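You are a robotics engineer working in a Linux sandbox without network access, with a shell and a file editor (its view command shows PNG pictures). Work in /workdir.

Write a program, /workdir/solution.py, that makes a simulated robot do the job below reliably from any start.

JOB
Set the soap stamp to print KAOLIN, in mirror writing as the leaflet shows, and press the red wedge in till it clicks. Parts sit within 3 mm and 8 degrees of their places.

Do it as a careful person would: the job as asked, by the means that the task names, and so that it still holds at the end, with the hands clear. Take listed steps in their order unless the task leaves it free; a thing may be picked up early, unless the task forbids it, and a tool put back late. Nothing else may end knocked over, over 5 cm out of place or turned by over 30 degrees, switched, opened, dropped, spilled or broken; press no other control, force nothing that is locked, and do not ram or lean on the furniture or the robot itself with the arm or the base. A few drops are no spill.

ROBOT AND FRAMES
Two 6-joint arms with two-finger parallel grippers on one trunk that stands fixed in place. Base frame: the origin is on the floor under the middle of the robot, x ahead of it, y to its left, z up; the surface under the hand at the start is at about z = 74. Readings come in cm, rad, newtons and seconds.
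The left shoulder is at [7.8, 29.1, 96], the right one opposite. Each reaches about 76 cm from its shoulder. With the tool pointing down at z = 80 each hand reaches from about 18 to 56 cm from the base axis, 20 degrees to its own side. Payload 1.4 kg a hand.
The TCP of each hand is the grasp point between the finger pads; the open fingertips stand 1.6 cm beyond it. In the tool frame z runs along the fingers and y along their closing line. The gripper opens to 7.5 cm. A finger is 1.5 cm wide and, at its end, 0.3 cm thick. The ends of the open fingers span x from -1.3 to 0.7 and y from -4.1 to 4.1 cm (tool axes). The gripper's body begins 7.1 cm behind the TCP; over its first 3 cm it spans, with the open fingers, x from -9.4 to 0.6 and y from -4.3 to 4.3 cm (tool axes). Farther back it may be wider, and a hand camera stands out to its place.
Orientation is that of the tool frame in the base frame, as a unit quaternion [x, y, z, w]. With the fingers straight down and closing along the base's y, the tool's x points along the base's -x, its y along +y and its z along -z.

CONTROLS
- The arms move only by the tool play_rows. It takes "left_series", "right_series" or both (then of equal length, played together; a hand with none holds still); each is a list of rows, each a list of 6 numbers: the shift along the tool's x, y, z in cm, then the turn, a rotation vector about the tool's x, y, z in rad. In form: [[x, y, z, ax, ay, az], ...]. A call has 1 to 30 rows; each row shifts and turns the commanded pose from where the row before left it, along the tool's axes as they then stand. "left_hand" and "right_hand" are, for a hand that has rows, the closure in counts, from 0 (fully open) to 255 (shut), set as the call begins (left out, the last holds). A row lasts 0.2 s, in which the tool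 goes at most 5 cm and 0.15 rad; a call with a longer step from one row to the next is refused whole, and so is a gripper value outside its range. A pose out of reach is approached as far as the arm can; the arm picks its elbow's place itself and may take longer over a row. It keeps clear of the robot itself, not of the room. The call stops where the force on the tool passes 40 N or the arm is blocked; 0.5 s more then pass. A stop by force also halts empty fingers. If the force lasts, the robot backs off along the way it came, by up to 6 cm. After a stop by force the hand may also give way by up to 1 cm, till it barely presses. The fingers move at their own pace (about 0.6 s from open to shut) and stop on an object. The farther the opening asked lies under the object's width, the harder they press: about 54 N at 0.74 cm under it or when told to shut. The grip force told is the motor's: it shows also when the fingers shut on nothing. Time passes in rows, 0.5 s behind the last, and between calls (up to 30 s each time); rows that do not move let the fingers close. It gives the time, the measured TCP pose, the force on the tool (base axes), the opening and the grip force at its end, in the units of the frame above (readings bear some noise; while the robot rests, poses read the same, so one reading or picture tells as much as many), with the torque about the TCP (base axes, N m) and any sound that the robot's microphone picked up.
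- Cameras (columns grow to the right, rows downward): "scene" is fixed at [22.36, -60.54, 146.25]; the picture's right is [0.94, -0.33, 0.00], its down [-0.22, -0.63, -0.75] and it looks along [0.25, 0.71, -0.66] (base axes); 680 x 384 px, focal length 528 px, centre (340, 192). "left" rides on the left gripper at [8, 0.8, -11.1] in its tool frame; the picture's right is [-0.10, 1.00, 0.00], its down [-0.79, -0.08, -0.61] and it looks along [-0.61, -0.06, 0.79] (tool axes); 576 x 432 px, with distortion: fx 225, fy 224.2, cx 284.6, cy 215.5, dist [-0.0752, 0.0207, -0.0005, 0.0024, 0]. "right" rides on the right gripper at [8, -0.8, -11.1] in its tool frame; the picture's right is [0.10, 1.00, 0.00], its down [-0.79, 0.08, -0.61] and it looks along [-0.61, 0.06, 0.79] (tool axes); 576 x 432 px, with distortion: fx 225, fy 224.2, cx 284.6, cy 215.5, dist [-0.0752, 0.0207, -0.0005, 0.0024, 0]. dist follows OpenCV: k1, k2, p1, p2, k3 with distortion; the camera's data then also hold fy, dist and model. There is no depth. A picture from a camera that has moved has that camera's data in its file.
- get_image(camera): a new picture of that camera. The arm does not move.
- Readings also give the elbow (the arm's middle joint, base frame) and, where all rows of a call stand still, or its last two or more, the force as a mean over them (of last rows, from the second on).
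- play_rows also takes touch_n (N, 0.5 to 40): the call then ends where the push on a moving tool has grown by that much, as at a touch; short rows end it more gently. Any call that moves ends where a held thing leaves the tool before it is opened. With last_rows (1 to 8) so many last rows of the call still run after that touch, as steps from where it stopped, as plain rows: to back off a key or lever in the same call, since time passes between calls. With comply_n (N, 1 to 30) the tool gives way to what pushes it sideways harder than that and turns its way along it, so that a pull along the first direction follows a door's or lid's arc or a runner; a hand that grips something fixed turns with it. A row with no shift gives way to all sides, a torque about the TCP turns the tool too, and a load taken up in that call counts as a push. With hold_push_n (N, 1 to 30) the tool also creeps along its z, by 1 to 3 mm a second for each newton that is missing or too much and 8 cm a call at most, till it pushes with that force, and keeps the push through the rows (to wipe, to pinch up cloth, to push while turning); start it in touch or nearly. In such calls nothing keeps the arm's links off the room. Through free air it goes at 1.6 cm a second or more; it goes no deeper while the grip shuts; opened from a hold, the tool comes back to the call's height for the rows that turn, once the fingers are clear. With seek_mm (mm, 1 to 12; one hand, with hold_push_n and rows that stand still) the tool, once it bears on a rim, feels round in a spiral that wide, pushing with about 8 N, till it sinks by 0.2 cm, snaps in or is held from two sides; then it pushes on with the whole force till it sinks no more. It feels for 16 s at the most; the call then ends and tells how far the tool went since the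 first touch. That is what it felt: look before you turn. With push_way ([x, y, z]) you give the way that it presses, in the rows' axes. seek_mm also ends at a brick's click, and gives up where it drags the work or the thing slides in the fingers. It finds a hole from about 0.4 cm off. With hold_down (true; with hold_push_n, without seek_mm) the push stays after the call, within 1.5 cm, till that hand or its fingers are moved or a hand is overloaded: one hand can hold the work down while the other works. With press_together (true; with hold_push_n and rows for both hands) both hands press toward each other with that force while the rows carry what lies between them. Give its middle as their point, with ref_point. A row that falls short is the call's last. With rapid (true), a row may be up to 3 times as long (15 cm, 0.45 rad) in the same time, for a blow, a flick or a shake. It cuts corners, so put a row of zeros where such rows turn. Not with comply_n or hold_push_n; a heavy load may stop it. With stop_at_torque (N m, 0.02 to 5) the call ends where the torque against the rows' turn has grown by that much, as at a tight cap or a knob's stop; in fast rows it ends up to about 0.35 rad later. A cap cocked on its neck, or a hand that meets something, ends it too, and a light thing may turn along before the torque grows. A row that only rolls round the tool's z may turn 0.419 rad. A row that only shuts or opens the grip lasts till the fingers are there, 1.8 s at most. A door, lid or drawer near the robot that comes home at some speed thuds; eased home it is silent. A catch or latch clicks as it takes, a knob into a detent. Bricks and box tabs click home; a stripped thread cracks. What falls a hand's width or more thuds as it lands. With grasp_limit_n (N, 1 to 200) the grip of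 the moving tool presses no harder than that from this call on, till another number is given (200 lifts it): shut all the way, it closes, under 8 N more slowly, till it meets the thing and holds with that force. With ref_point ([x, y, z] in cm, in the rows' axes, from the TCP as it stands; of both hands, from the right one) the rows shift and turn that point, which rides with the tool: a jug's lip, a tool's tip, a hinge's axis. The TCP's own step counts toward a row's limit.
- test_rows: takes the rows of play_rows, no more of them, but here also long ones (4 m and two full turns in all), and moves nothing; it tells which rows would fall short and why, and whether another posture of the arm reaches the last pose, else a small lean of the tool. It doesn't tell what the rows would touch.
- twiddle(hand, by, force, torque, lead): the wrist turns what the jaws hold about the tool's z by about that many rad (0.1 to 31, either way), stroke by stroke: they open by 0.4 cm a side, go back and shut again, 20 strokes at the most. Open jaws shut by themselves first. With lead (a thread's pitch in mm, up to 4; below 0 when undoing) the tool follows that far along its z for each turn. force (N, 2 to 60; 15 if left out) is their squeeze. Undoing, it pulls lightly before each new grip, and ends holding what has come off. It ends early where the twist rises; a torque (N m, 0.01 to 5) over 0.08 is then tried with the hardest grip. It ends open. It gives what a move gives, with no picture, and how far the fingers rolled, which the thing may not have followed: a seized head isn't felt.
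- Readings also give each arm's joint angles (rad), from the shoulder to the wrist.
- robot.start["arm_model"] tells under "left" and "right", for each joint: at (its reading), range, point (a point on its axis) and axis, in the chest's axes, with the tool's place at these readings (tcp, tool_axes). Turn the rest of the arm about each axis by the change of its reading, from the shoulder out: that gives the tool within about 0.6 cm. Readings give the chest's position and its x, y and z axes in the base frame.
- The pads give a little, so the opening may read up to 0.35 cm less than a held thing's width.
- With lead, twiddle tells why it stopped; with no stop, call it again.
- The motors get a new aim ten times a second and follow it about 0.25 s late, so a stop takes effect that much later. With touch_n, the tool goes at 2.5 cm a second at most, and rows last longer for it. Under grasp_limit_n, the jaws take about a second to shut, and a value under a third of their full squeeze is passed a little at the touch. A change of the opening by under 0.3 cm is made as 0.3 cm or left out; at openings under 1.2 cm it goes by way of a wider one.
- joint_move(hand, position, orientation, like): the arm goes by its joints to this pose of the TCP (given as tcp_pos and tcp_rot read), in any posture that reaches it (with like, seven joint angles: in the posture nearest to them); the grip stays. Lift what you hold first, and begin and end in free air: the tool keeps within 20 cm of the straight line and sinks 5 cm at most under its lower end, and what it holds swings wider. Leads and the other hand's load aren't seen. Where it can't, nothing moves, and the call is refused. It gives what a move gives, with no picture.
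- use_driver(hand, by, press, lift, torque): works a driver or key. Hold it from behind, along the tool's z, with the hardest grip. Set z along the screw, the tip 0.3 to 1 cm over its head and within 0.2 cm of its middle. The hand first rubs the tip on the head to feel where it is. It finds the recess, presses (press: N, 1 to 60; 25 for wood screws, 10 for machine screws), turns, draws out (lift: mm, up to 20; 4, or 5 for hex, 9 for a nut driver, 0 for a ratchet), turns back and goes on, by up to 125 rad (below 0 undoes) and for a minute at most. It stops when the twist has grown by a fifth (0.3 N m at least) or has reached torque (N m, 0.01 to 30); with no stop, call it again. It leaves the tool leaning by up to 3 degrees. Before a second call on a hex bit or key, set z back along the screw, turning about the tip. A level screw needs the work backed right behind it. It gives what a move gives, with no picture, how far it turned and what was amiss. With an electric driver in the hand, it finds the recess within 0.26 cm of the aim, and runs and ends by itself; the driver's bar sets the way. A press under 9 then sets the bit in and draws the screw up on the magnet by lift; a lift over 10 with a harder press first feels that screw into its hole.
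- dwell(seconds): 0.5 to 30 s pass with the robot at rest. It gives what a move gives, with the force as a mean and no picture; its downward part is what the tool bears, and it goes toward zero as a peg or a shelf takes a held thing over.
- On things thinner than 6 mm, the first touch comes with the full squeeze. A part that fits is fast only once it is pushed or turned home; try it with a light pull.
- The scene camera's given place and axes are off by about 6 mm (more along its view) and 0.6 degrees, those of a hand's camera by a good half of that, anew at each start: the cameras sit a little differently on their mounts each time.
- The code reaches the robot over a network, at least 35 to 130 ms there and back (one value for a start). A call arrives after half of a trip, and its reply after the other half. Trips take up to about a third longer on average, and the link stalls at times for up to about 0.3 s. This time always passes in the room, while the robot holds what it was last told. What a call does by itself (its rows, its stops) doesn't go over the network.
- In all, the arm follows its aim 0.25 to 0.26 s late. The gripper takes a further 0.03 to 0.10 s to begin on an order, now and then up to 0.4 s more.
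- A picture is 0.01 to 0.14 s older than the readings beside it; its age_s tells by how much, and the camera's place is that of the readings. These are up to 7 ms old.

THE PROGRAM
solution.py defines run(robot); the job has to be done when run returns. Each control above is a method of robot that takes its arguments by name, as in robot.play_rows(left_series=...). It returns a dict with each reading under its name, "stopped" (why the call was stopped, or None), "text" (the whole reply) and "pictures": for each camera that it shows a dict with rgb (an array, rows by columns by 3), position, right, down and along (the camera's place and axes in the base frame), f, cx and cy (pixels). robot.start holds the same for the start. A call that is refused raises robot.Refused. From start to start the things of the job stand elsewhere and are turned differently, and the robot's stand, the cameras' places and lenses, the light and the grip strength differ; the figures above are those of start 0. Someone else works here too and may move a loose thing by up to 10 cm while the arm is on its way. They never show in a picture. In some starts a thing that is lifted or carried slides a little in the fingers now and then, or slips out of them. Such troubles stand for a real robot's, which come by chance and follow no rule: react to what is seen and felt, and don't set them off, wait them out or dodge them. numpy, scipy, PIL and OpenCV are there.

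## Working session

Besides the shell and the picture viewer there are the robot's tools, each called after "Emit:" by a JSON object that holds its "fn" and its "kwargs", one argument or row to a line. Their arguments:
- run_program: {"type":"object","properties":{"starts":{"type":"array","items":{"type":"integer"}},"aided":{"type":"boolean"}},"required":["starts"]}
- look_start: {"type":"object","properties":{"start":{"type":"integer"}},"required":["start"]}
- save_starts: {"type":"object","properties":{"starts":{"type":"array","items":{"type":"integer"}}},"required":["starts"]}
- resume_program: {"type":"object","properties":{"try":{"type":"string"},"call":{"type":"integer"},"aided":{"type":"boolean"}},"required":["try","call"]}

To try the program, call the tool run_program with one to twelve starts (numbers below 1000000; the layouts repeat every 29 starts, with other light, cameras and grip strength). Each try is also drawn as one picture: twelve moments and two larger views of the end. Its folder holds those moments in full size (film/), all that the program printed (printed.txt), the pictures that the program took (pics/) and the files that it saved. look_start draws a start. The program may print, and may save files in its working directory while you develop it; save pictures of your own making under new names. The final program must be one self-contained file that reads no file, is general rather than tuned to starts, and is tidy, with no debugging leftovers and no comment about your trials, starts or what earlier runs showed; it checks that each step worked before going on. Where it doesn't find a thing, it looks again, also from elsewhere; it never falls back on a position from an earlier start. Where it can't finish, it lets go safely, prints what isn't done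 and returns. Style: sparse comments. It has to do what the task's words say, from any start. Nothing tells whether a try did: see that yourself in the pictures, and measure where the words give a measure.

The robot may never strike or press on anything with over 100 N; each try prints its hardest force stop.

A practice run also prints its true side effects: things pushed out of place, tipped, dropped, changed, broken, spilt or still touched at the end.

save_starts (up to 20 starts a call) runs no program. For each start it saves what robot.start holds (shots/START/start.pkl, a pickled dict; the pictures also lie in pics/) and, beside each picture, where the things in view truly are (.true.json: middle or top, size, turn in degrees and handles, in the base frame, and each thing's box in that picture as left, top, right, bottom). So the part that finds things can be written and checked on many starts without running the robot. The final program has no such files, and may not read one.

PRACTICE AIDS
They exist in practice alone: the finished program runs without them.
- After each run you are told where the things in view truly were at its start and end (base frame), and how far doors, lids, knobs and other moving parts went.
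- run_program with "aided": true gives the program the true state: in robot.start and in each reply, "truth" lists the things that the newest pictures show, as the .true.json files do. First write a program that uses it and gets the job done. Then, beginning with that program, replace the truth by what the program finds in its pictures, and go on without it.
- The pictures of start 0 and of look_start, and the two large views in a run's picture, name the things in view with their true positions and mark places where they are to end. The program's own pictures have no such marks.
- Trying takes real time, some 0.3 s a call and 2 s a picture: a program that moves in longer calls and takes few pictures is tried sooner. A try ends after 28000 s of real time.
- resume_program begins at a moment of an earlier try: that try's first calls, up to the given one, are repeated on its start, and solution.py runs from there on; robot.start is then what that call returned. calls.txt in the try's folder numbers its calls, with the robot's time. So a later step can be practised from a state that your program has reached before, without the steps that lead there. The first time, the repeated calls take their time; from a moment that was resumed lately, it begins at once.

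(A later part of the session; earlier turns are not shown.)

View /workdir/tmp/a.png

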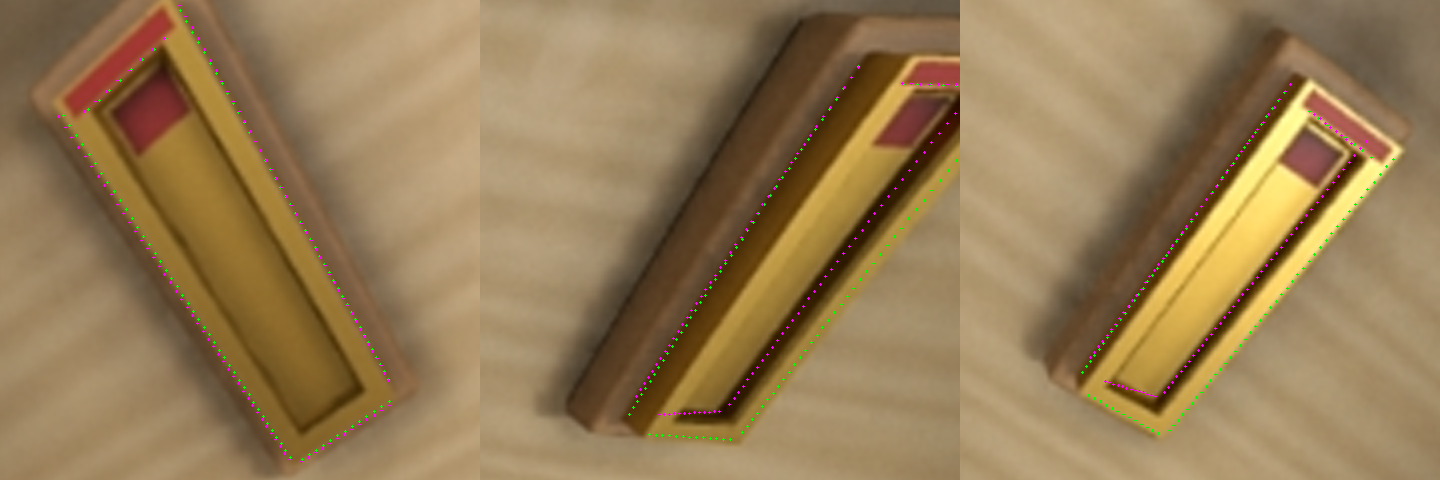

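```bash
cd /workdir; ls; wc -l src/*; cat src/p1_geom.py src/p2_vision.py
```

```text
dev
pics
runs
shots
solution.py
src
start0
tmp
  209 src/p1_geom.py
  435 src/p2_vision.py
  411 src/p3_world.py
  253 src/p4_plan.py
  107 src/p5_motion.py
  288 src/p6_job.py
 1703 total
"""Sets the soap stamp to print KAOLIN and locks it with the red wedge.

Lengths are in cm, angles in rad, and a pose is a 4x4 matrix. The holder's x runs along its
channel toward the red end; a part's x is its width, y the letter's up, z its height.
"""
from dataclasses import dataclass
from functools import lru_cache, partial
from itertools import product

import cv2
import numpy as np
from scipy import ndimage
from scipy.spatial.transform import Rotation

inv = np.linalg.inv
norm = np.linalg.norm
deg = np.radians
UP = np.array([0.0, 0.0, 1.0])
HANDS = ("left", "right")
SIDE = {"left": 1, "right": -1}


# ---------------------------------------------------------------- poses

def turn(vector):
    return cv2.Rodrigues(np.asarray(vector, float))[0]


def turn_of(R):
    return Rotation.from_matrix(R[:3, :3]).as_rotvec()


def pose(position=(0, 0, 0), R=None):
    T = np.eye(4)
    T[:3, 3] = position
    if R is not None:
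        T[:3, :3] = R
    return T


def step(x):
    return pose(x[:3], turn(x[3:6]))


def step_between(A, B):
    D = inv(A) @ B
    return np.r_[D[:3, 3], turn_of(D)]


def spin(angle):
    return pose(R=turn([0, 0, angle]))


def raised(T, height):
    return pose(height * UP) @ T


def apply(T, points):
    return np.asarray(points, float) @ T[:3, :3].T + T[:3, 3]


def heading(T):
    return np.arctan2(T[1, 0], T[0, 0])


def wrap(angle, period=2 * np.pi):
    return (angle + period / 2) % period - period / 2


def jacobian(function, x, h=1e-4):
    y = function(x)
    return np.stack([(function(x + h * e) - y) / h for e in np.eye(len(x))], -1)


def facing(yaw, tilt):
    """Tool axes: fingers down, the camera behind, tipped forward by tilt and turned by yaw."""
    return turn([0, 0, yaw]) @ turn([0, np.pi - tilt, 0])


# ---------------------------------------------------------------- arms

UPPER_ARM, FOREARM, CRANK = 26.4, np.hypot(24.5, 6.0), np.arctan2(6.0, 24.5)
SHOULDER_OUT, WRIST_LINK = 2.0, 7.405
TCP_IN_WRIST = np.array([4.4, 0.0, 16.62])
JOINT_LOW = np.array([-2.5, -1.53, 0.36, -1.53, -1.53, -2.05])
JOINT_HIGH = np.array([2.5, 2.05, 3.05, 1.53, 1.53, 2.05])


def forward(base, q):
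    """Joints: base, shoulder, elbow, wrist pitch, wrist yaw, wrist roll."""
    fore = q[1] + q[2] - CRANK
    wrist = np.array([SHOULDER_OUT + UPPER_ARM * np.sin(q[1]) + FOREARM * np.sin(fore), 0,
                      UPPER_ARM * np.cos(q[1]) + FOREARM * np.cos(fore)])
    R = turn([0, q[1] + q[2] + q[3], 0])
    wrist += WRIST_LINK * R[:, 2]
    R = R @ turn([q[4], 0, 0]) @ turn([0, 0, q[5]])
    return pose(base, turn([0, 0, q[0]])) @ pose(wrist + R @ TCP_IN_WRIST, R)


def inverse(base, T):
    """Joints for one pose or a stack of them; an arm too short comes out overstretched."""
    R = T[..., :3, :3]
    w = T[..., :3, 3] - R @ TCP_IN_WRIST - base
    swing = np.arctan2(w[..., 1], w[..., 0])
    c, s = np.cos(swing)[..., None], np.sin(swing)[..., None]
    out, across = c * R[..., 0, :] + s * R[..., 1, :], c * R[..., 1, :] - s * R[..., 0, :]
    pitch = np.arctan2(out[..., 2], R[..., 2, 2]) % (2 * np.pi)
    r = np.hypot(w[..., 0], w[..., 1]) - WRIST_LINK * np.sin(pitch) - SHOULDER_OUT
    z = w[..., 2] - WRIST_LINK * np.cos(pitch)
    bend = np.arccos(np.clip((r * r + z * z - UPPER_ARM ** 2 - FOREARM ** 2)
                             / (2 * UPPER_ARM * FOREARM), -1, 1))
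    lean = np.arctan2(r, z) - np.arctan2(FOREARM * np.sin(bend), UPPER_ARM + FOREARM * np.cos(bend))
    return np.stack([swing, lean, bend + CRANK, pitch - lean - bend - CRANK,
                     -np.arcsin(np.clip(across[..., 2], -1, 1)),
                     np.arctan2(across[..., 0], across[..., 1])], -1)


def joint_room(q):
    """How far the joints are from their ends; 1 leaves just enough for corrections."""
    return (np.minimum(q - JOINT_LOW, JOINT_HIGH - q) / [0.1, 0.1, 0.24, 0.07, 0.1, 0.1]).min()


# ---------------------------------------------------------------- parts

WEDGE, HOLDER = "wedge", "holder"
ORDER = ("N", "I", "L", "O", "A", "K", WEDGE)
SYMMETRIC = ("N", "I", "O", WEDGE)
STROKES = {
    "N": [[(-1, 1), (-1, -1), (1, 1), (1, -1)]],
    "I": [[(0, 1), (0, -1)]],
    "L": [[(1, 1), (1, -1), (-1, -1)]],
    "O": [[(np.cos(a), np.sin(a)) for a in np.linspace(0, 2 * np.pi, 17)]],
    "A": [[(-1, -1), (0, 1), (1, -1)], [(-.7, -.43), (.7, -.43)]],
    "K": [[(1, 1), (1, -1)], [(-1, 1), (1, -.25)], [(.22, .2), (-1, -1)]],
    "E": [[(-1, 1), (1, 1), (1, -1), (-1, -1)], [(1, 0), (-.6, 0)]],
    "T": [[(-1, 1), (1, 1)], [(0, 1), (0, -1)]],
}
GLYPH_HALF, STROKE_RADIUS = np.array([0.43, 0.68]), 0.122
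RELIEF = 0.28
SIZE = {name: np.array([1.0 if name == "I" else 1.4, 2.0, 2.4]) for name in STROKES}
SIZE[WEDGE] = np.array([1.4, 2.0, 2.1])
WEDGE_FOOT = np.array([0.3, 0.03, 0.8])

BASE_HALF = np.array([6.3, 2.6])
FRAME_HALF, FRAME_FOOT, RIM = np.array([5.5, 1.82]), 2.6, 3.6
MOUTH_HALF, FLOOR = np.array([4.84, 1.15]), 2.7
CHANNEL_HALF = 4.7
STRIPE, PATCH = (4.95, 5.41, 1.58), (3.42, 4.58, 0.88)


def slot(name):
    """The part's pose in the holder when the row is closed up."""
    before = sum(SIZE[other][0] for other in ORDER[:ORDER.index(name)])
    return pose((before + SIZE[name][0] / 2 - CHANNEL_HALF, 0, FLOOR + SIZE[name][2] / 2))


def box_corners(half, low, high):
    return np.array([(x * half[0], y * half[1], z) for z in (low, high)
                     for x, y in ((-1, -1), (1, -1), (1, 1), (-1, 1))])


def shoulder(name):
    """Height of the top of the part's flat sides over its middle."""
    return SIZE[name][2] / 2 - (0 if name == WEDGE else RELIEF)


@lru_cache(None)
def solid(name):
    """Corners about the part's middle, and its faces, anticlockwise from outside, top first."""
    half = SIZE[name] / 2
    if name == WEDGE:
        corners = np.r_[box_corners(half[:2] - WEDGE_FOOT[:2], -half[2], 0)[:4],
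                        box_corners(half, WEDGE_FOOT[2] - half[2], half[2])]
    else:
        corners = box_corners(half, -half[2], shoulder(name))
    top = len(corners) - 4
    sides = [(k + i, k + (i + 1) % 4, k + 4 + (i + 1) % 4, k + 4 + i)
             for k in range(0, top, 4) for i in range(4)]
    return corners, np.array([range(top, top + 4), (3, 2, 1, 0)] + sides)


def outline(name):
    if name == HOLDER:
        return np.r_[box_corners(BASE_HALF, 0, FRAME_FOOT), box_corners(FRAME_HALF, FRAME_FOOT, RIM)]
    return box_corners(SIZE[name] / 2, -SIZE[name][2] / 2, SIZE[name][2] / 2)


def glyph_distance(name, x, y):
    best = np.inf
    for line in STROKES[name]:
        points = np.array(line) * GLYPH_HALF
            d = b - a
            t = np.clip(((x - a[0]) * d[0] + (y - a[1]) * d[1]) / (d @ d), 0, 1)
            best = np.minimum(best, np.hypot(x - a[0] - t * d[0], y - a[1] - t * d[1]))
    return best - STROKE_RADIUS


# ---------------------------------------------------------------- hand

TIP, FINGER_FRONT, PAD, FULL_OPENING = 1.6, 0.57, 0.05, 7.5
# Cuts through a finger: height over its tip, x of its back edge, thickness.
FINGER_CUTS = ((0, -0.68, 0.27), (1.5, -2.2, 0.5), (3.0, -3.9, 0.9), (6.5, -9.0, 3.0))


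def finger_pieces(opening, side):
    cuts = [[(x, side * (opening / 2 + PAD + y), TIP - h) for y in (0, thick) for x in (FINGER_FRONT, back)]
            for h, back, thick in FINGER_CUTS]
    return [np.array(a + b) for a, b in zip(cuts, cuts[1:])]


# ---------------------------------------------------------------- pictures

class View:
    """A hand camera's picture, its colours divided by the table's."""

    def __init__(self, picture):
        self.focal = np.array([picture["f"], picture.get("fy", picture["f"])])
        self.centre = np.array([picture["cx"], picture["cy"]])
        self.dist = np.array(picture.get("dist", np.zeros(5)), float)
        self.read_pose = pose(picture["position"],
                              np.array([picture["right"], picture["down"], picture["along"]]).T)
        rgb = picture["rgb"].astype(np.float32) + 2
        self.shape = rgb.shape[:2]
        r, g, b = rgb[:self.shape[0] // 2:3, ::3].reshape(-1, 3).T
        woody = (r > g) & (r < 1.4 * g) & (b < 0.92 * g) & (b > 0.55 * g) & (g > 45)
        if woody.sum() < 50:
            woody[:] = True
        tint = np.array([np.median((r / g)[woody]), 1, np.median((b / g)[woody])])
        self.image = rgb / (tint * np.median(g[woody])).astype(np.float32)
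        r, g, b = self.image.transpose(2, 0, 1)
        self.yellow = g - b
        self.brassy = (g - b) / (g + 0.05)
        self.ruddy = (r - g) / (r + 0.05)
        self.hidden = np.zeros(self.shape, np.uint8)

    def project(self, points):
        depth = np.maximum(points[..., 2], 0.05)
        x, y = np.clip(points[..., 0] / depth, -3, 3), np.clip(points[..., 1] / depth, -3, 3)
        k1, k2, p1, p2, k3 = self.dist
        r = x * x + y * y
        s = 1 + r * (k1 + r * (k2 + r * k3))
        return np.stack([x * s + 2 * p1 * x * y + p2 * (r + 2 * x * x),
                         y * s + p1 * (r + 2 * y * y) + 2 * p2 * x * y], -1) * self.focal + self.centre

    def ray(self, pixel):
        K = np.array([[self.focal[0], 0, self.centre[0]], [0, self.focal[1], self.centre[1]], [0, 0, 1]])
        return np.r_[cv2.undistortPoints(np.array([[pixel]], float), K, self.dist).ravel(), 1]

    def sample(self, pixels, image=None, outside=0.0):
        pixels = pixels.astype(np.float32)
        return cv2.remap(self.image if image is None else image, pixels[..., 0], pixels[..., 1],
                         cv2.INTER_LINEAR, borderValue=(outside,) * 4)

    def plane(self, M, xs, ys):
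        """The pixels of a grid in the xy plane of M."""
        x, y = np.meshgrid(xs, ys)
        return self.project(apply(M, np.stack([x, y, 0 * x], -1)))

    def steep(self, M, xs, ys, least):
        """Which points of that grid the camera looks down on by more than this angle."""
        x, y = np.meshgrid(xs, ys)
        camera = inv(M)[:3, 3]
        return np.arctan2(camera[2], np.hypot(x - camera[0], y - camera[1])) > least

    def cover(self, mask, points, grow=0):
        hull = cv2.convexHull(np.round(np.clip(self.project(points), -2000, 2000)).astype(np.int32))
        cv2.fillConvexPoly(mask, hull, 1)
        if grow:
            cv2.polylines(mask, [hull], True, 1, 2 * grow)
        return mask

    def free(self, pixels, mask=None):
        u, v = np.round(pixels[..., 0]).astype(int), np.round(pixels[..., 1]).astype(int)
        inside = (u > 2) & (v > 2) & (u < self.shape[1] - 3) & (v < self.shape[0] - 3)
        mask = self.hidden if mask is None else mask
        return inside & (mask[v * inside, u * inside] == 0)


@dataclass
class Fit:
    pose: np.ndarray
    cost: float
    information: np.ndarray = None
    offset: np.ndarray = None
    total: float = 0.0


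def solve_step(J, r, prior, moved):
    information, gradient = J.T @ J, J.T @ r
    return np.linalg.solve(information + prior, gradient - prior @ moved), information, gradient


def settle_fit(M, cost, information, gradient, total=0.0):
    information = information + 1e-2 * np.eye(6)
    return Fit(M, cost, information, np.linalg.solve(information, gradient), total)


# ---------------------------------------------------------------- edges in a picture

def line_marks(a, b, inward, spacing):
    """Rows of (point, direction, inward) along a straight edge."""
    a, b = np.array(a, float), np.array(b, float)
    count = max(1, round(norm(b - a) / spacing))
    return [(a + (b - a) * (k + 0.5) / count, (b - a) / norm(b - a), inward) for k in range(count)]


def edge_offsets(view, coarse, fine, pixels, normals, reach):
    """Where along each normal the picture rises, and by how much."""
    s = np.arange(-reach - 2, reach + 2.1, 0.5)
    grid = pixels[:, None] + s[:, None] * normals[:, None]
    along = (normals[:, ::-1] * (1, -1))[:, None]
    coarse, fine = (sum(view.sample(grid + k * along, image) for k in (-1, 0, 1)) / 3 for image in (coarse, fine))
    rise = coarse[:, 6:-2] - coarse[:, 2:-6]
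    k = (rise * np.exp(-0.5 * (s[4:-4] / reach) ** 2)).argmax(1)
    rows = np.arange(len(k))
    window = fine[rows[:, None], k[:, None] + np.arange(9)]
    share = np.clip((window - window[:, :1]) / np.maximum(window[:, -1:] - window[:, :1], 1e-3), 0, 1)
    return s[k + 8] + 0.25 - 0.5 * share.sum(1), rise[rows, k]


def fit_edges(view, M, marks_for, coarse, fine, prior, reaches, mask):
    """Fits edges that rise inward; the cost is the share of the visible ones that are missing."""
    start = M
    for reach in reaches:
        points, directions, inward = marks_for(inv(M)[:3, 3]).transpose(1, 0, 2)
        pixels = view.project(apply(M, points))
        normals = (view.project(apply(M, points + 0.01 * directions)) - pixels)[:, ::-1] * (1, -1)
        normals *= np.sign(((view.project(apply(M, points + 0.01 * inward)) - pixels) * normals).sum(1))[:, None]
        normals /= norm(normals, axis=1, keepdims=True) + 1e-9
        shown = np.all([view.free(pixels + k * normals, mask) for k in (-2, 0, 2)], 0)
        if shown.sum() < 12:
            return Fit(M, 1.0)
        points, pixels, normals = points[shown], pixels[shown], normals[shown]
        offsets, rise = edge_offsets(view, coarse, fine, pixels, normals, reach)
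        J = jacobian(lambda x: (view.project(apply(M @ step(x), points)) * normals).sum(1), np.zeros(6))
        x = np.zeros(6)
        for spread in (reach, reach / 2, reach / 4):
            weight = (rise > 0.12) / (1 + ((offsets - J @ x) / spread) ** 2) / (0.3 * reach)
            x, information, gradient = solve_step(J * weight[:, None], offsets * weight, prior,
                                                  step_between(start, M))
        cost = 1 - np.mean((rise > 0.12) & (abs(offsets - J @ x) < 0.8))
        M, gradient = M @ step(x), gradient - information @ x
    return settle_fit(M, cost, information, gradient)


def holder_marks(camera):
    marks = []
    for axis, sign in product((0, 1), (-1, 1)):
        out, across = np.eye(3)[axis] * sign, np.eye(3)[1 - axis] * (FRAME_HALF[1 - axis] - 0.15)
        wall_shown = camera @ out > FRAME_HALF[axis]
        if axis == 1 or sign < 0 or camera @ out > FRAME_HALF[axis] + 3:
            middle = out * FRAME_HALF[axis] + UP * (FRAME_FOOT if wall_shown else RIM)
            marks += line_marks(middle - across, middle + across, UP if wall_shown else -out, 0.25)
    marks += line_marks((STRIPE[0], -1.4, RIM), (STRIPE[0], 1.4, RIM), (-1, 0, 0), 0.35)
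    return np.array(marks)


def fit_holder(view, M, prior, mask, reaches=(8, 4, 2, 2)):
    return fit_edges(view, M, holder_marks, view.brassy, view.yellow, prior, reaches, mask)


def finger_marks(opening):
    marks = []
    for side in (-1, 1):
        tip, middle = finger_pieces(opening, side)[:2]
        marks += line_marks(tip[0], tip[2], (0, 0, -1), 0.3) * 3
        marks += line_marks(tip[1], tip[5], (1, 0, 0), 0.25)
        for piece in (tip, middle):
            marks += line_marks(piece[2], piece[6], (0, -side, 0), 0.25)
    return np.array(marks)


def fit_fingers(view, M, opening):
    """The tool's pose in the camera, from the outline of the open fingers."""
    dark = -cv2.cvtColor(view.image, cv2.COLOR_RGB2GRAY)
    marks = finger_marks(opening)
    prior = np.diag(np.repeat([0.5, 0.003], 3) ** -2.0)
    return fit_edges(view, M, lambda camera: marks, -np.sqrt(-dark), dark, prior, (10, 6, 3, 2, 2),
                     np.zeros_like(view.hidden))


def stripe_shown(view, M):
    pixels = view.plane(M @ pose((0, 0, RIM)), [np.mean(STRIPE[:2])], np.linspace(-1.2, 1.2, 7))
    red = (view.sample(pixels, view.ruddy) > 0.33) & (view.sample(pixels, view.brassy) < 0.25)
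    return np.mean(red & view.free(pixels)) > 0.5


HOLDER_GRID = 0.4


@lru_cache(None)
def holder_templates():
    axis = np.arange(-18, 19) * HOLDER_GRID
    gx, gy = np.meshgrid(axis, axis)
    templates = []
    for angle in deg(np.arange(0, 360, 6)):
        x, y = gx * np.cos(angle) + gy * np.sin(angle), gy * np.cos(angle) - gx * np.sin(angle)
        beyond = np.maximum(abs(x) - FRAME_HALF[0], abs(y) - FRAME_HALF[1])
        brass = np.clip(-beyond / HOLDER_GRID + 0.5, 0, 1) - ((beyond > 0.4) & (beyond < 1.4))
        red = (x > PATCH[0]) & (beyond < 0)
        templates.append((angle, (brass * (1 - red)).astype(np.float32), red.astype(np.float32)))
    return templates


def holder_guess(view, M, half):
    """The likeliest pose of the holder on the table within half of M, and how well it matches."""
    xs, ys = (np.arange(-h - 7.2, h + 7.3, HOLDER_GRID) for h in half)
    pixels = view.plane(M @ pose((0, 0, RIM - 0.3)), xs, ys)
    shown = view.free(pixels) & view.steep(M, xs, ys, deg(30))
    red = (np.clip(view.sample(pixels, view.ruddy) / 0.2 - 1.5, 0, 1) * shown
           * (view.sample(pixels, view.brassy) < 0.2)).astype(np.float32)
    brass = (np.clip(view.sample(pixels, view.brassy) / 0.15 - 1.2, 0, 1) * shown).astype(np.float32)
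    best = (-1, M)
    for angle, brass_shape, red_shape in holder_templates():
        score = (cv2.matchTemplate(brass, brass_shape, cv2.TM_CCORR)
                 + 2 * np.minimum(cv2.matchTemplate(red, red_shape, cv2.TM_CCORR), 20)) / 240
        _, top, _, (column, row) = cv2.minMaxLoc(score)
        if top > best[0]:
            best = (top, M @ pose((xs[column + 18], ys[row + 18], 0)) @ spin(angle))
    return best[1], best[0]


# ---------------------------------------------------------------- blocks in a picture

TEXEL, BLUR = 0.03, 0.57
TINTS = {"face": (0.23, 0.24, 0.27), "letter": (1.18, 1.28, 1.37), "flank": (0.56, 0.59, 0.58),
         "ochre": (0.7, 0.56, 0.26), "red": (0.69, 0.255, 0.28)}
COLOUR_AXES = np.array([[0.35, 0.35, 0.35], [0.9, -0.9, 0], [0.35, 0.35, -0.7]], np.float32).T


@lru_cache(None)
def glyph_texture(name):
    x, y = np.meshgrid(np.arange(-25, 26) * TEXEL, np.arange(-35, 36) * TEXEL)
    return np.clip(0.5 - glyph_distance(name, x, y) / (1.5 * TEXEL), 0, 1).astype(np.float32)


class Patch:
    """Compares the picture round one block with a drawing of that block."""

    def __init__(self, view, name, M, margin=6, mask=None, alone=True):
        self.view = view
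        pixels = view.project(apply(M, outline(name)))
        self.low = np.maximum(np.floor(pixels.min(0)).astype(int) - margin, 0)
        high = np.minimum(np.ceil(pixels.max(0)).astype(int) + margin + 1, view.shape[::-1])
        self.window = np.s_[self.low[1]:high[1], self.low[0]:high[0]]
        self.image = view.image[self.window]
        self.open = ((view.hidden if mask is None else mask)[self.window] == 0).astype(np.float32)
        self.alone = alone
        self.size = self.image.shape[1::-1]
        self.u, self.v = (np.arange(n, dtype=np.float32) for n in self.size)

    def polygon(self, corners):
        edge = np.roll(corners, -1, 0) - corners
        edge /= norm(edge, axis=1, keepdims=True) + 1e-6
        e, c = edge[:, :, None, None], corners[:, :, None, None]
        depth = (self.u - c[:, 0]) * e[:, 1] - (self.v[:, None] - c[:, 1]) * e[:, 0]
        inside = np.clip(depth + 0.5, 0, 1)
        return np.maximum(inside[0] + inside[2] - 1, 0) * np.maximum(inside[1] + inside[3] - 1, 0)

    def glyph(self, name, M, z):
        corners = box_corners((25 * TEXEL, 35 * TEXEL), z, z)[:4]
        pixels = (self.view.project(apply(M, corners)) - self.low) * 3 + 1
        H = cv2.getPerspectiveTransform(np.float32([(0, 0), (50, 0), (50, 70), (0, 70)]), np.float32(pixels))
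        return cv2.warpPerspective(glyph_texture(name), H, (3 * self.size[0], 3 * self.size[1]))

    def layers(self, name, M):
        """How much of each pixel every face covers, then the letter's top and its flanks."""
        corners, faces = solid(name)
        points = apply(M, corners)
        pixels = (self.view.project(points) - self.low).astype(np.float32)
        a, b, c = (points[faces[:, i]] for i in range(3))
        shown = (np.cross(b - a, c - b) * a).sum(1) < 0
        out = np.zeros((*self.size[::-1], len(faces) + 2), np.float32)
        for k in np.flatnonzero(shown):
            out[..., k] = self.polygon(pixels[faces[k]])
        if name != WEDGE and shown[0]:
            top, middle, foot = (self.glyph(name, M, SIZE[name][2] / 2 - RELIEF * k) for k in (0, 0.5, 1))
            whole = cv2.resize(np.maximum(np.maximum(top, middle), foot), self.size, interpolation=cv2.INTER_AREA)
            out *= (1 - whole)[..., None]
            out[..., -2] = cv2.resize(top, self.size, interpolation=cv2.INTER_AREA)
            out[..., -1] = whole - out[..., -2]
        return cv2.GaussianBlur(out, (5, 5), BLUR)

    def explain(self, name, layers, weight):
        """The backdrop and the colours that fit these layers best."""
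        body = layers.sum(2)
        around = (body < 0.02).astype(np.float32) + 1e-6
        near, far = (cv2.GaussianBlur(np.dstack([self.image * around[..., None], around]), (0, 0), s)
                     for s in (1.5, 5))
        mix = near + 0.02 * far
        backdrop = mix[..., :3] / mix[..., 3:]
        n = layers.shape[2]
        tints = ["red"] * n if name == WEDGE else ["face"] + ["ochre"] * (n - 3) + ["letter", "flank"]
        usual = np.array([TINTS[t] for t in tints], np.float32)
        A = layers.reshape(-1, n) * weight.reshape(-1, 1)
        b = (self.image - backdrop * (1 - body)[..., None]).reshape(-1, 3) * weight.reshape(-1, 1)
        guess = A @ usual
        usual = usual * np.clip((guess * b).sum() / ((guess * guess).sum() + 1e-6), 0.2, 2)
        hold = 1.0 + 0.004 * body.sum()
        colours = np.linalg.solve(A.T @ A + hold * np.eye(n), A.T @ b + hold * usual).astype(np.float32)
        return backdrop, colours, usual

    @staticmethod
    def paint(layers, backdrop, colours):
        return layers @ colours + backdrop * (1 - layers.sum(2, keepdims=True))

    def fit(self, name, M, prior, rounds=7):
        start, weight = M, self.open
        pixel = norm(M[:3, 3]) / self.view.focal[0]
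        nudges = np.array([0.2, 0.2, 0.2, 0.15, 0.15, 0.15]) * pixel
        for k in range(rounds):
            layers = self.layers(name, M)
            backdrop, colours, usual = self.explain(name, layers, weight)
            drawn = self.paint(layers, backdrop, colours)
            level = float(usual[0, 0] / TINTS["red" if name == WEDGE else "face"][0])
            error = (self.image - drawn) @ COLOUR_AXES / level
            square = (error ** 2).sum(2)
            weight = self.open / np.sqrt(1 + square / (0.3 if k < 2 else 0.12) ** 2)
            J = np.stack([(self.paint(self.layers(name, M @ step(h * e)), backdrop, colours) - drawn)
                          @ COLOUR_AXES / (h * level) for h, e in zip(nudges, np.eye(6))], -1)
            scale = weight[..., None] / 0.15
            x, information, gradient = solve_step((J * scale[..., None]).reshape(-1, 6).astype(float),
                                                  (error * scale).ravel(), prior, step_between(start, M))
            size = max(norm(x[:3]), norm(x[3:])) / pixel
            if k == rounds - 1 or (size < 0.1 and k > 1):
                break
            M = M @ step(x * min(1, 3 / size))
        total = (self.open * np.log1p(square / 0.1 ** 2)).sum()
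        cost = self.misfit(name, M, layers, self.paint(layers, backdrop, usual), square) if level > 0.35 else 1.0
        return settle_fit(M, cost, information, gradient, total)

    def misfit(self, name, M, layers, expected, square):
        """Under 0.15 where the drawing is right, over 0.2 where it is wrong or mostly hidden."""
        body = layers.sum(2)
        corners = self.view.project(apply(M, outline(name)[0 if self.alone else 4:])).astype(np.float32)
        if (body * self.open).sum() < 0.5 * cv2.contourArea(cv2.convexHull(corners)) + 10:
            return 1.0
        seen = cv2.dilate(body, np.ones((3, 3))) * self.open
        error = np.sqrt(np.average(np.minimum(square, 0.3), weights=seen))
        if name == WEDGE:
            red = (self.view.ruddy[self.window] > 0.35) & (self.view.brassy[self.window] < 0.25)
            ring = cv2.dilate(body, np.ones((9, 9))) * (1 - cv2.dilate(body, np.ones((3, 3)))) * self.open
            unlike = 1 - np.average(red, weights=seen * body ** 4) + self.alone * (red * ring).sum() / (ring.sum() + 1)
        else:
            face = layers[..., [0, -2, -1]].sum(2)
            side = (body - face) ** 8 * self.open
            unlike = (side * (self.view.brassy[self.window] < 0.2)).sum() / (side.sum() + 5)
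            if (face * self.open).sum() > 0.1 * body.sum():
                (a, b), (_, c) = np.cov(self.image[..., 2].ravel(), expected[..., 2].ravel(),
                                        aweights=(face ** 4 * self.open).ravel()) + 1e-6
                unlike += 1 - b / np.sqrt(a * c) * min(1, abs(b) / c / 0.6)
        return float(np.hypot(error, 0.6 * unlike))


LETTER_GRID, LETTER_TURNS = 0.1, deg(np.arange(0, 360, 6))


@lru_cache(None)
def letter_templates():
    axis = np.arange(-11, 12) * LETTER_GRID
    gx, gy = np.meshgrid(axis, axis)
    keys, shapes, masks = [], [], []
    for name, angle in product(STROKES, LETTER_TURNS):
        if name in SYMMETRIC and angle >= np.pi:
            continue
        x, y = gx * np.cos(angle) + gy * np.sin(angle), gy * np.cos(angle) - gx * np.sin(angle)
        mask = ((abs(x) < SIZE[name][0] / 2 - 0.05) & (abs(y) < 0.93)).ravel().astype(float)
        shape = np.clip(0.5 - glyph_distance(name, x, y) / 0.24, 0, 1).ravel()
        shape = (shape - shape @ mask / mask.sum()) * mask
        keys.append((name, angle))
        shapes.append(shape / norm(shape))
        masks.append(mask)
    return keys, np.array(shapes, np.float32), np.array(masks, np.float32)


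def letter_guesses(view, M, reach=9, most=6, names=STROKES):
    """Likely (name, pose) of a letter block standing near M, a level frame at a block's middle."""
    keys, shapes, masks = letter_templates()
    axis = np.arange(-11 - reach, 12 + reach) * LETTER_GRID
    top = view.sample(view.plane(M @ pose((0, 0, 1.17)), axis, axis), outside=1.0)[..., 2]
    windows = np.lib.stride_tricks.sliding_window_view(np.ascontiguousarray(top), (23, 23)).reshape(-1, 529)
    count = masks.sum(1)
    spread = np.maximum(windows ** 2 @ masks.T - (windows @ masks.T) ** 2 / count, 0)
    score = windows @ shapes.T / np.sqrt(spread + 0.01 * count)
    best, guesses = score.max(0), []
    for k in np.argsort(-best) if best.max() > 0.55 else []:
        name, angle = keys[k]
        if best[k] < best.max() - 0.3 or len(guesses) == most:
            break
        period = np.pi if name in SYMMETRIC else 2 * np.pi
        if name in names and all(name != n or abs(wrap(angle - a, period)) > 0.8 for n, a, _ in guesses):
            row, column = divmod(score[:, k].argmax(), 2 * reach + 1)
            shift = ((column - reach) * LETTER_GRID, (row - reach) * LETTER_GRID, 0)
            guesses.append((name, angle, M @ pose(shift) @ spin(angle)))
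    return [(name, guess) for name, _, guess in guesses]


def block_spots(view, M, half, mask):
    """Level frames, at the height of M, on the small things that stand out from the table."""
    grid = 0.25
    xs, ys = (np.arange(-h - 3, h + 3.1, grid) for h in half)
    pixels = view.plane(M, xs, ys)
    blue = np.ascontiguousarray(view.image[..., 2])
    table = cv2.morphologyEx(cv2.blur(blue, (7, 7)), cv2.MORPH_CLOSE, np.ones((61, 61)))
    dark = np.clip((0.72 - blue / np.minimum(table, 1.1)) / 0.2, 0, 1)
    shown = (view.free(pixels, mask) & view.steep(M, xs, ys, deg(32))).astype(np.float32)
    dark = view.sample(pixels, dark) * shown
    radius = np.hypot(*np.mgrid[-13:14, -13:14]) * grid
    kernels = [k.astype(np.float32) / k.sum() for k in (radius < 1.1, (radius > 2.3) & (radius < 3.2))]
    middle, ring = (cv2.filter2D(dark, -1, k) / (cv2.filter2D(shown, -1, k) + 0.02) for k in kernels)
    score = cv2.GaussianBlur(middle - ring, (0, 0), 1.5) * (cv2.filter2D(shown, -1, kernels[0]) > 0.9)
    rows, columns = np.nonzero((score > 0.3) & (score == cv2.dilate(score, np.ones((11, 11)))))
    return [M @ pose((xs[c], ys[r], 0)) for r, c in zip(rows, columns)]


def wedge_guesses(view, M, reach=1.6):
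    axis = np.arange(-reach, reach, 0.1)
    pixels = view.plane(M, axis, axis)
    rows, columns = np.nonzero((view.sample(pixels, view.ruddy) > 0.4) & (view.sample(pixels, view.brassy) < 0.25))
    if len(rows) < 120:
        return []
    middle = M @ pose((axis[columns].mean(), axis[rows].mean(), 0))
    return [(WEDGE, middle @ spin(angle)) for angle in deg([0, 45, 90, 135])]


def identify(view, M, prior, mask):
    """The part that stands at M as (name, fit), or None where that isn't clear."""
    guesses = wedge_guesses(view, M @ pose((0, 0, -0.15))) or letter_guesses(view, M)
    if not guesses or view.free(view.project(apply(guesses[0][1], outline(WEDGE))), mask).sum() < 7:
        return None
    patch = Patch(view, *guesses[0], margin=7, mask=mask)
    tried = []
    for name, guess in guesses:
        tried.append((name, patch.fit(name, guess, prior, 4)))
        if len(tried) == 2 and name != WEDGE and min(fit.cost for _, fit in tried) > 0.4:
            return None
    tried.sort(key=lambda t: t[1].total)
    name, fit = tried[0]
    period = np.pi if name in SYMMETRIC else 2 * np.pi
    rivals = [f.total for n, f in tried if n != name or abs(wrap(heading(inv(fit.pose) @ f.pose), period)) > 0.4]
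    if fit.cost > 0.2 or min(rivals, default=np.inf) < 1.06 * fit.total:
        return None
    return name, patch.fit(name, fit.pose, prior, 4)
```

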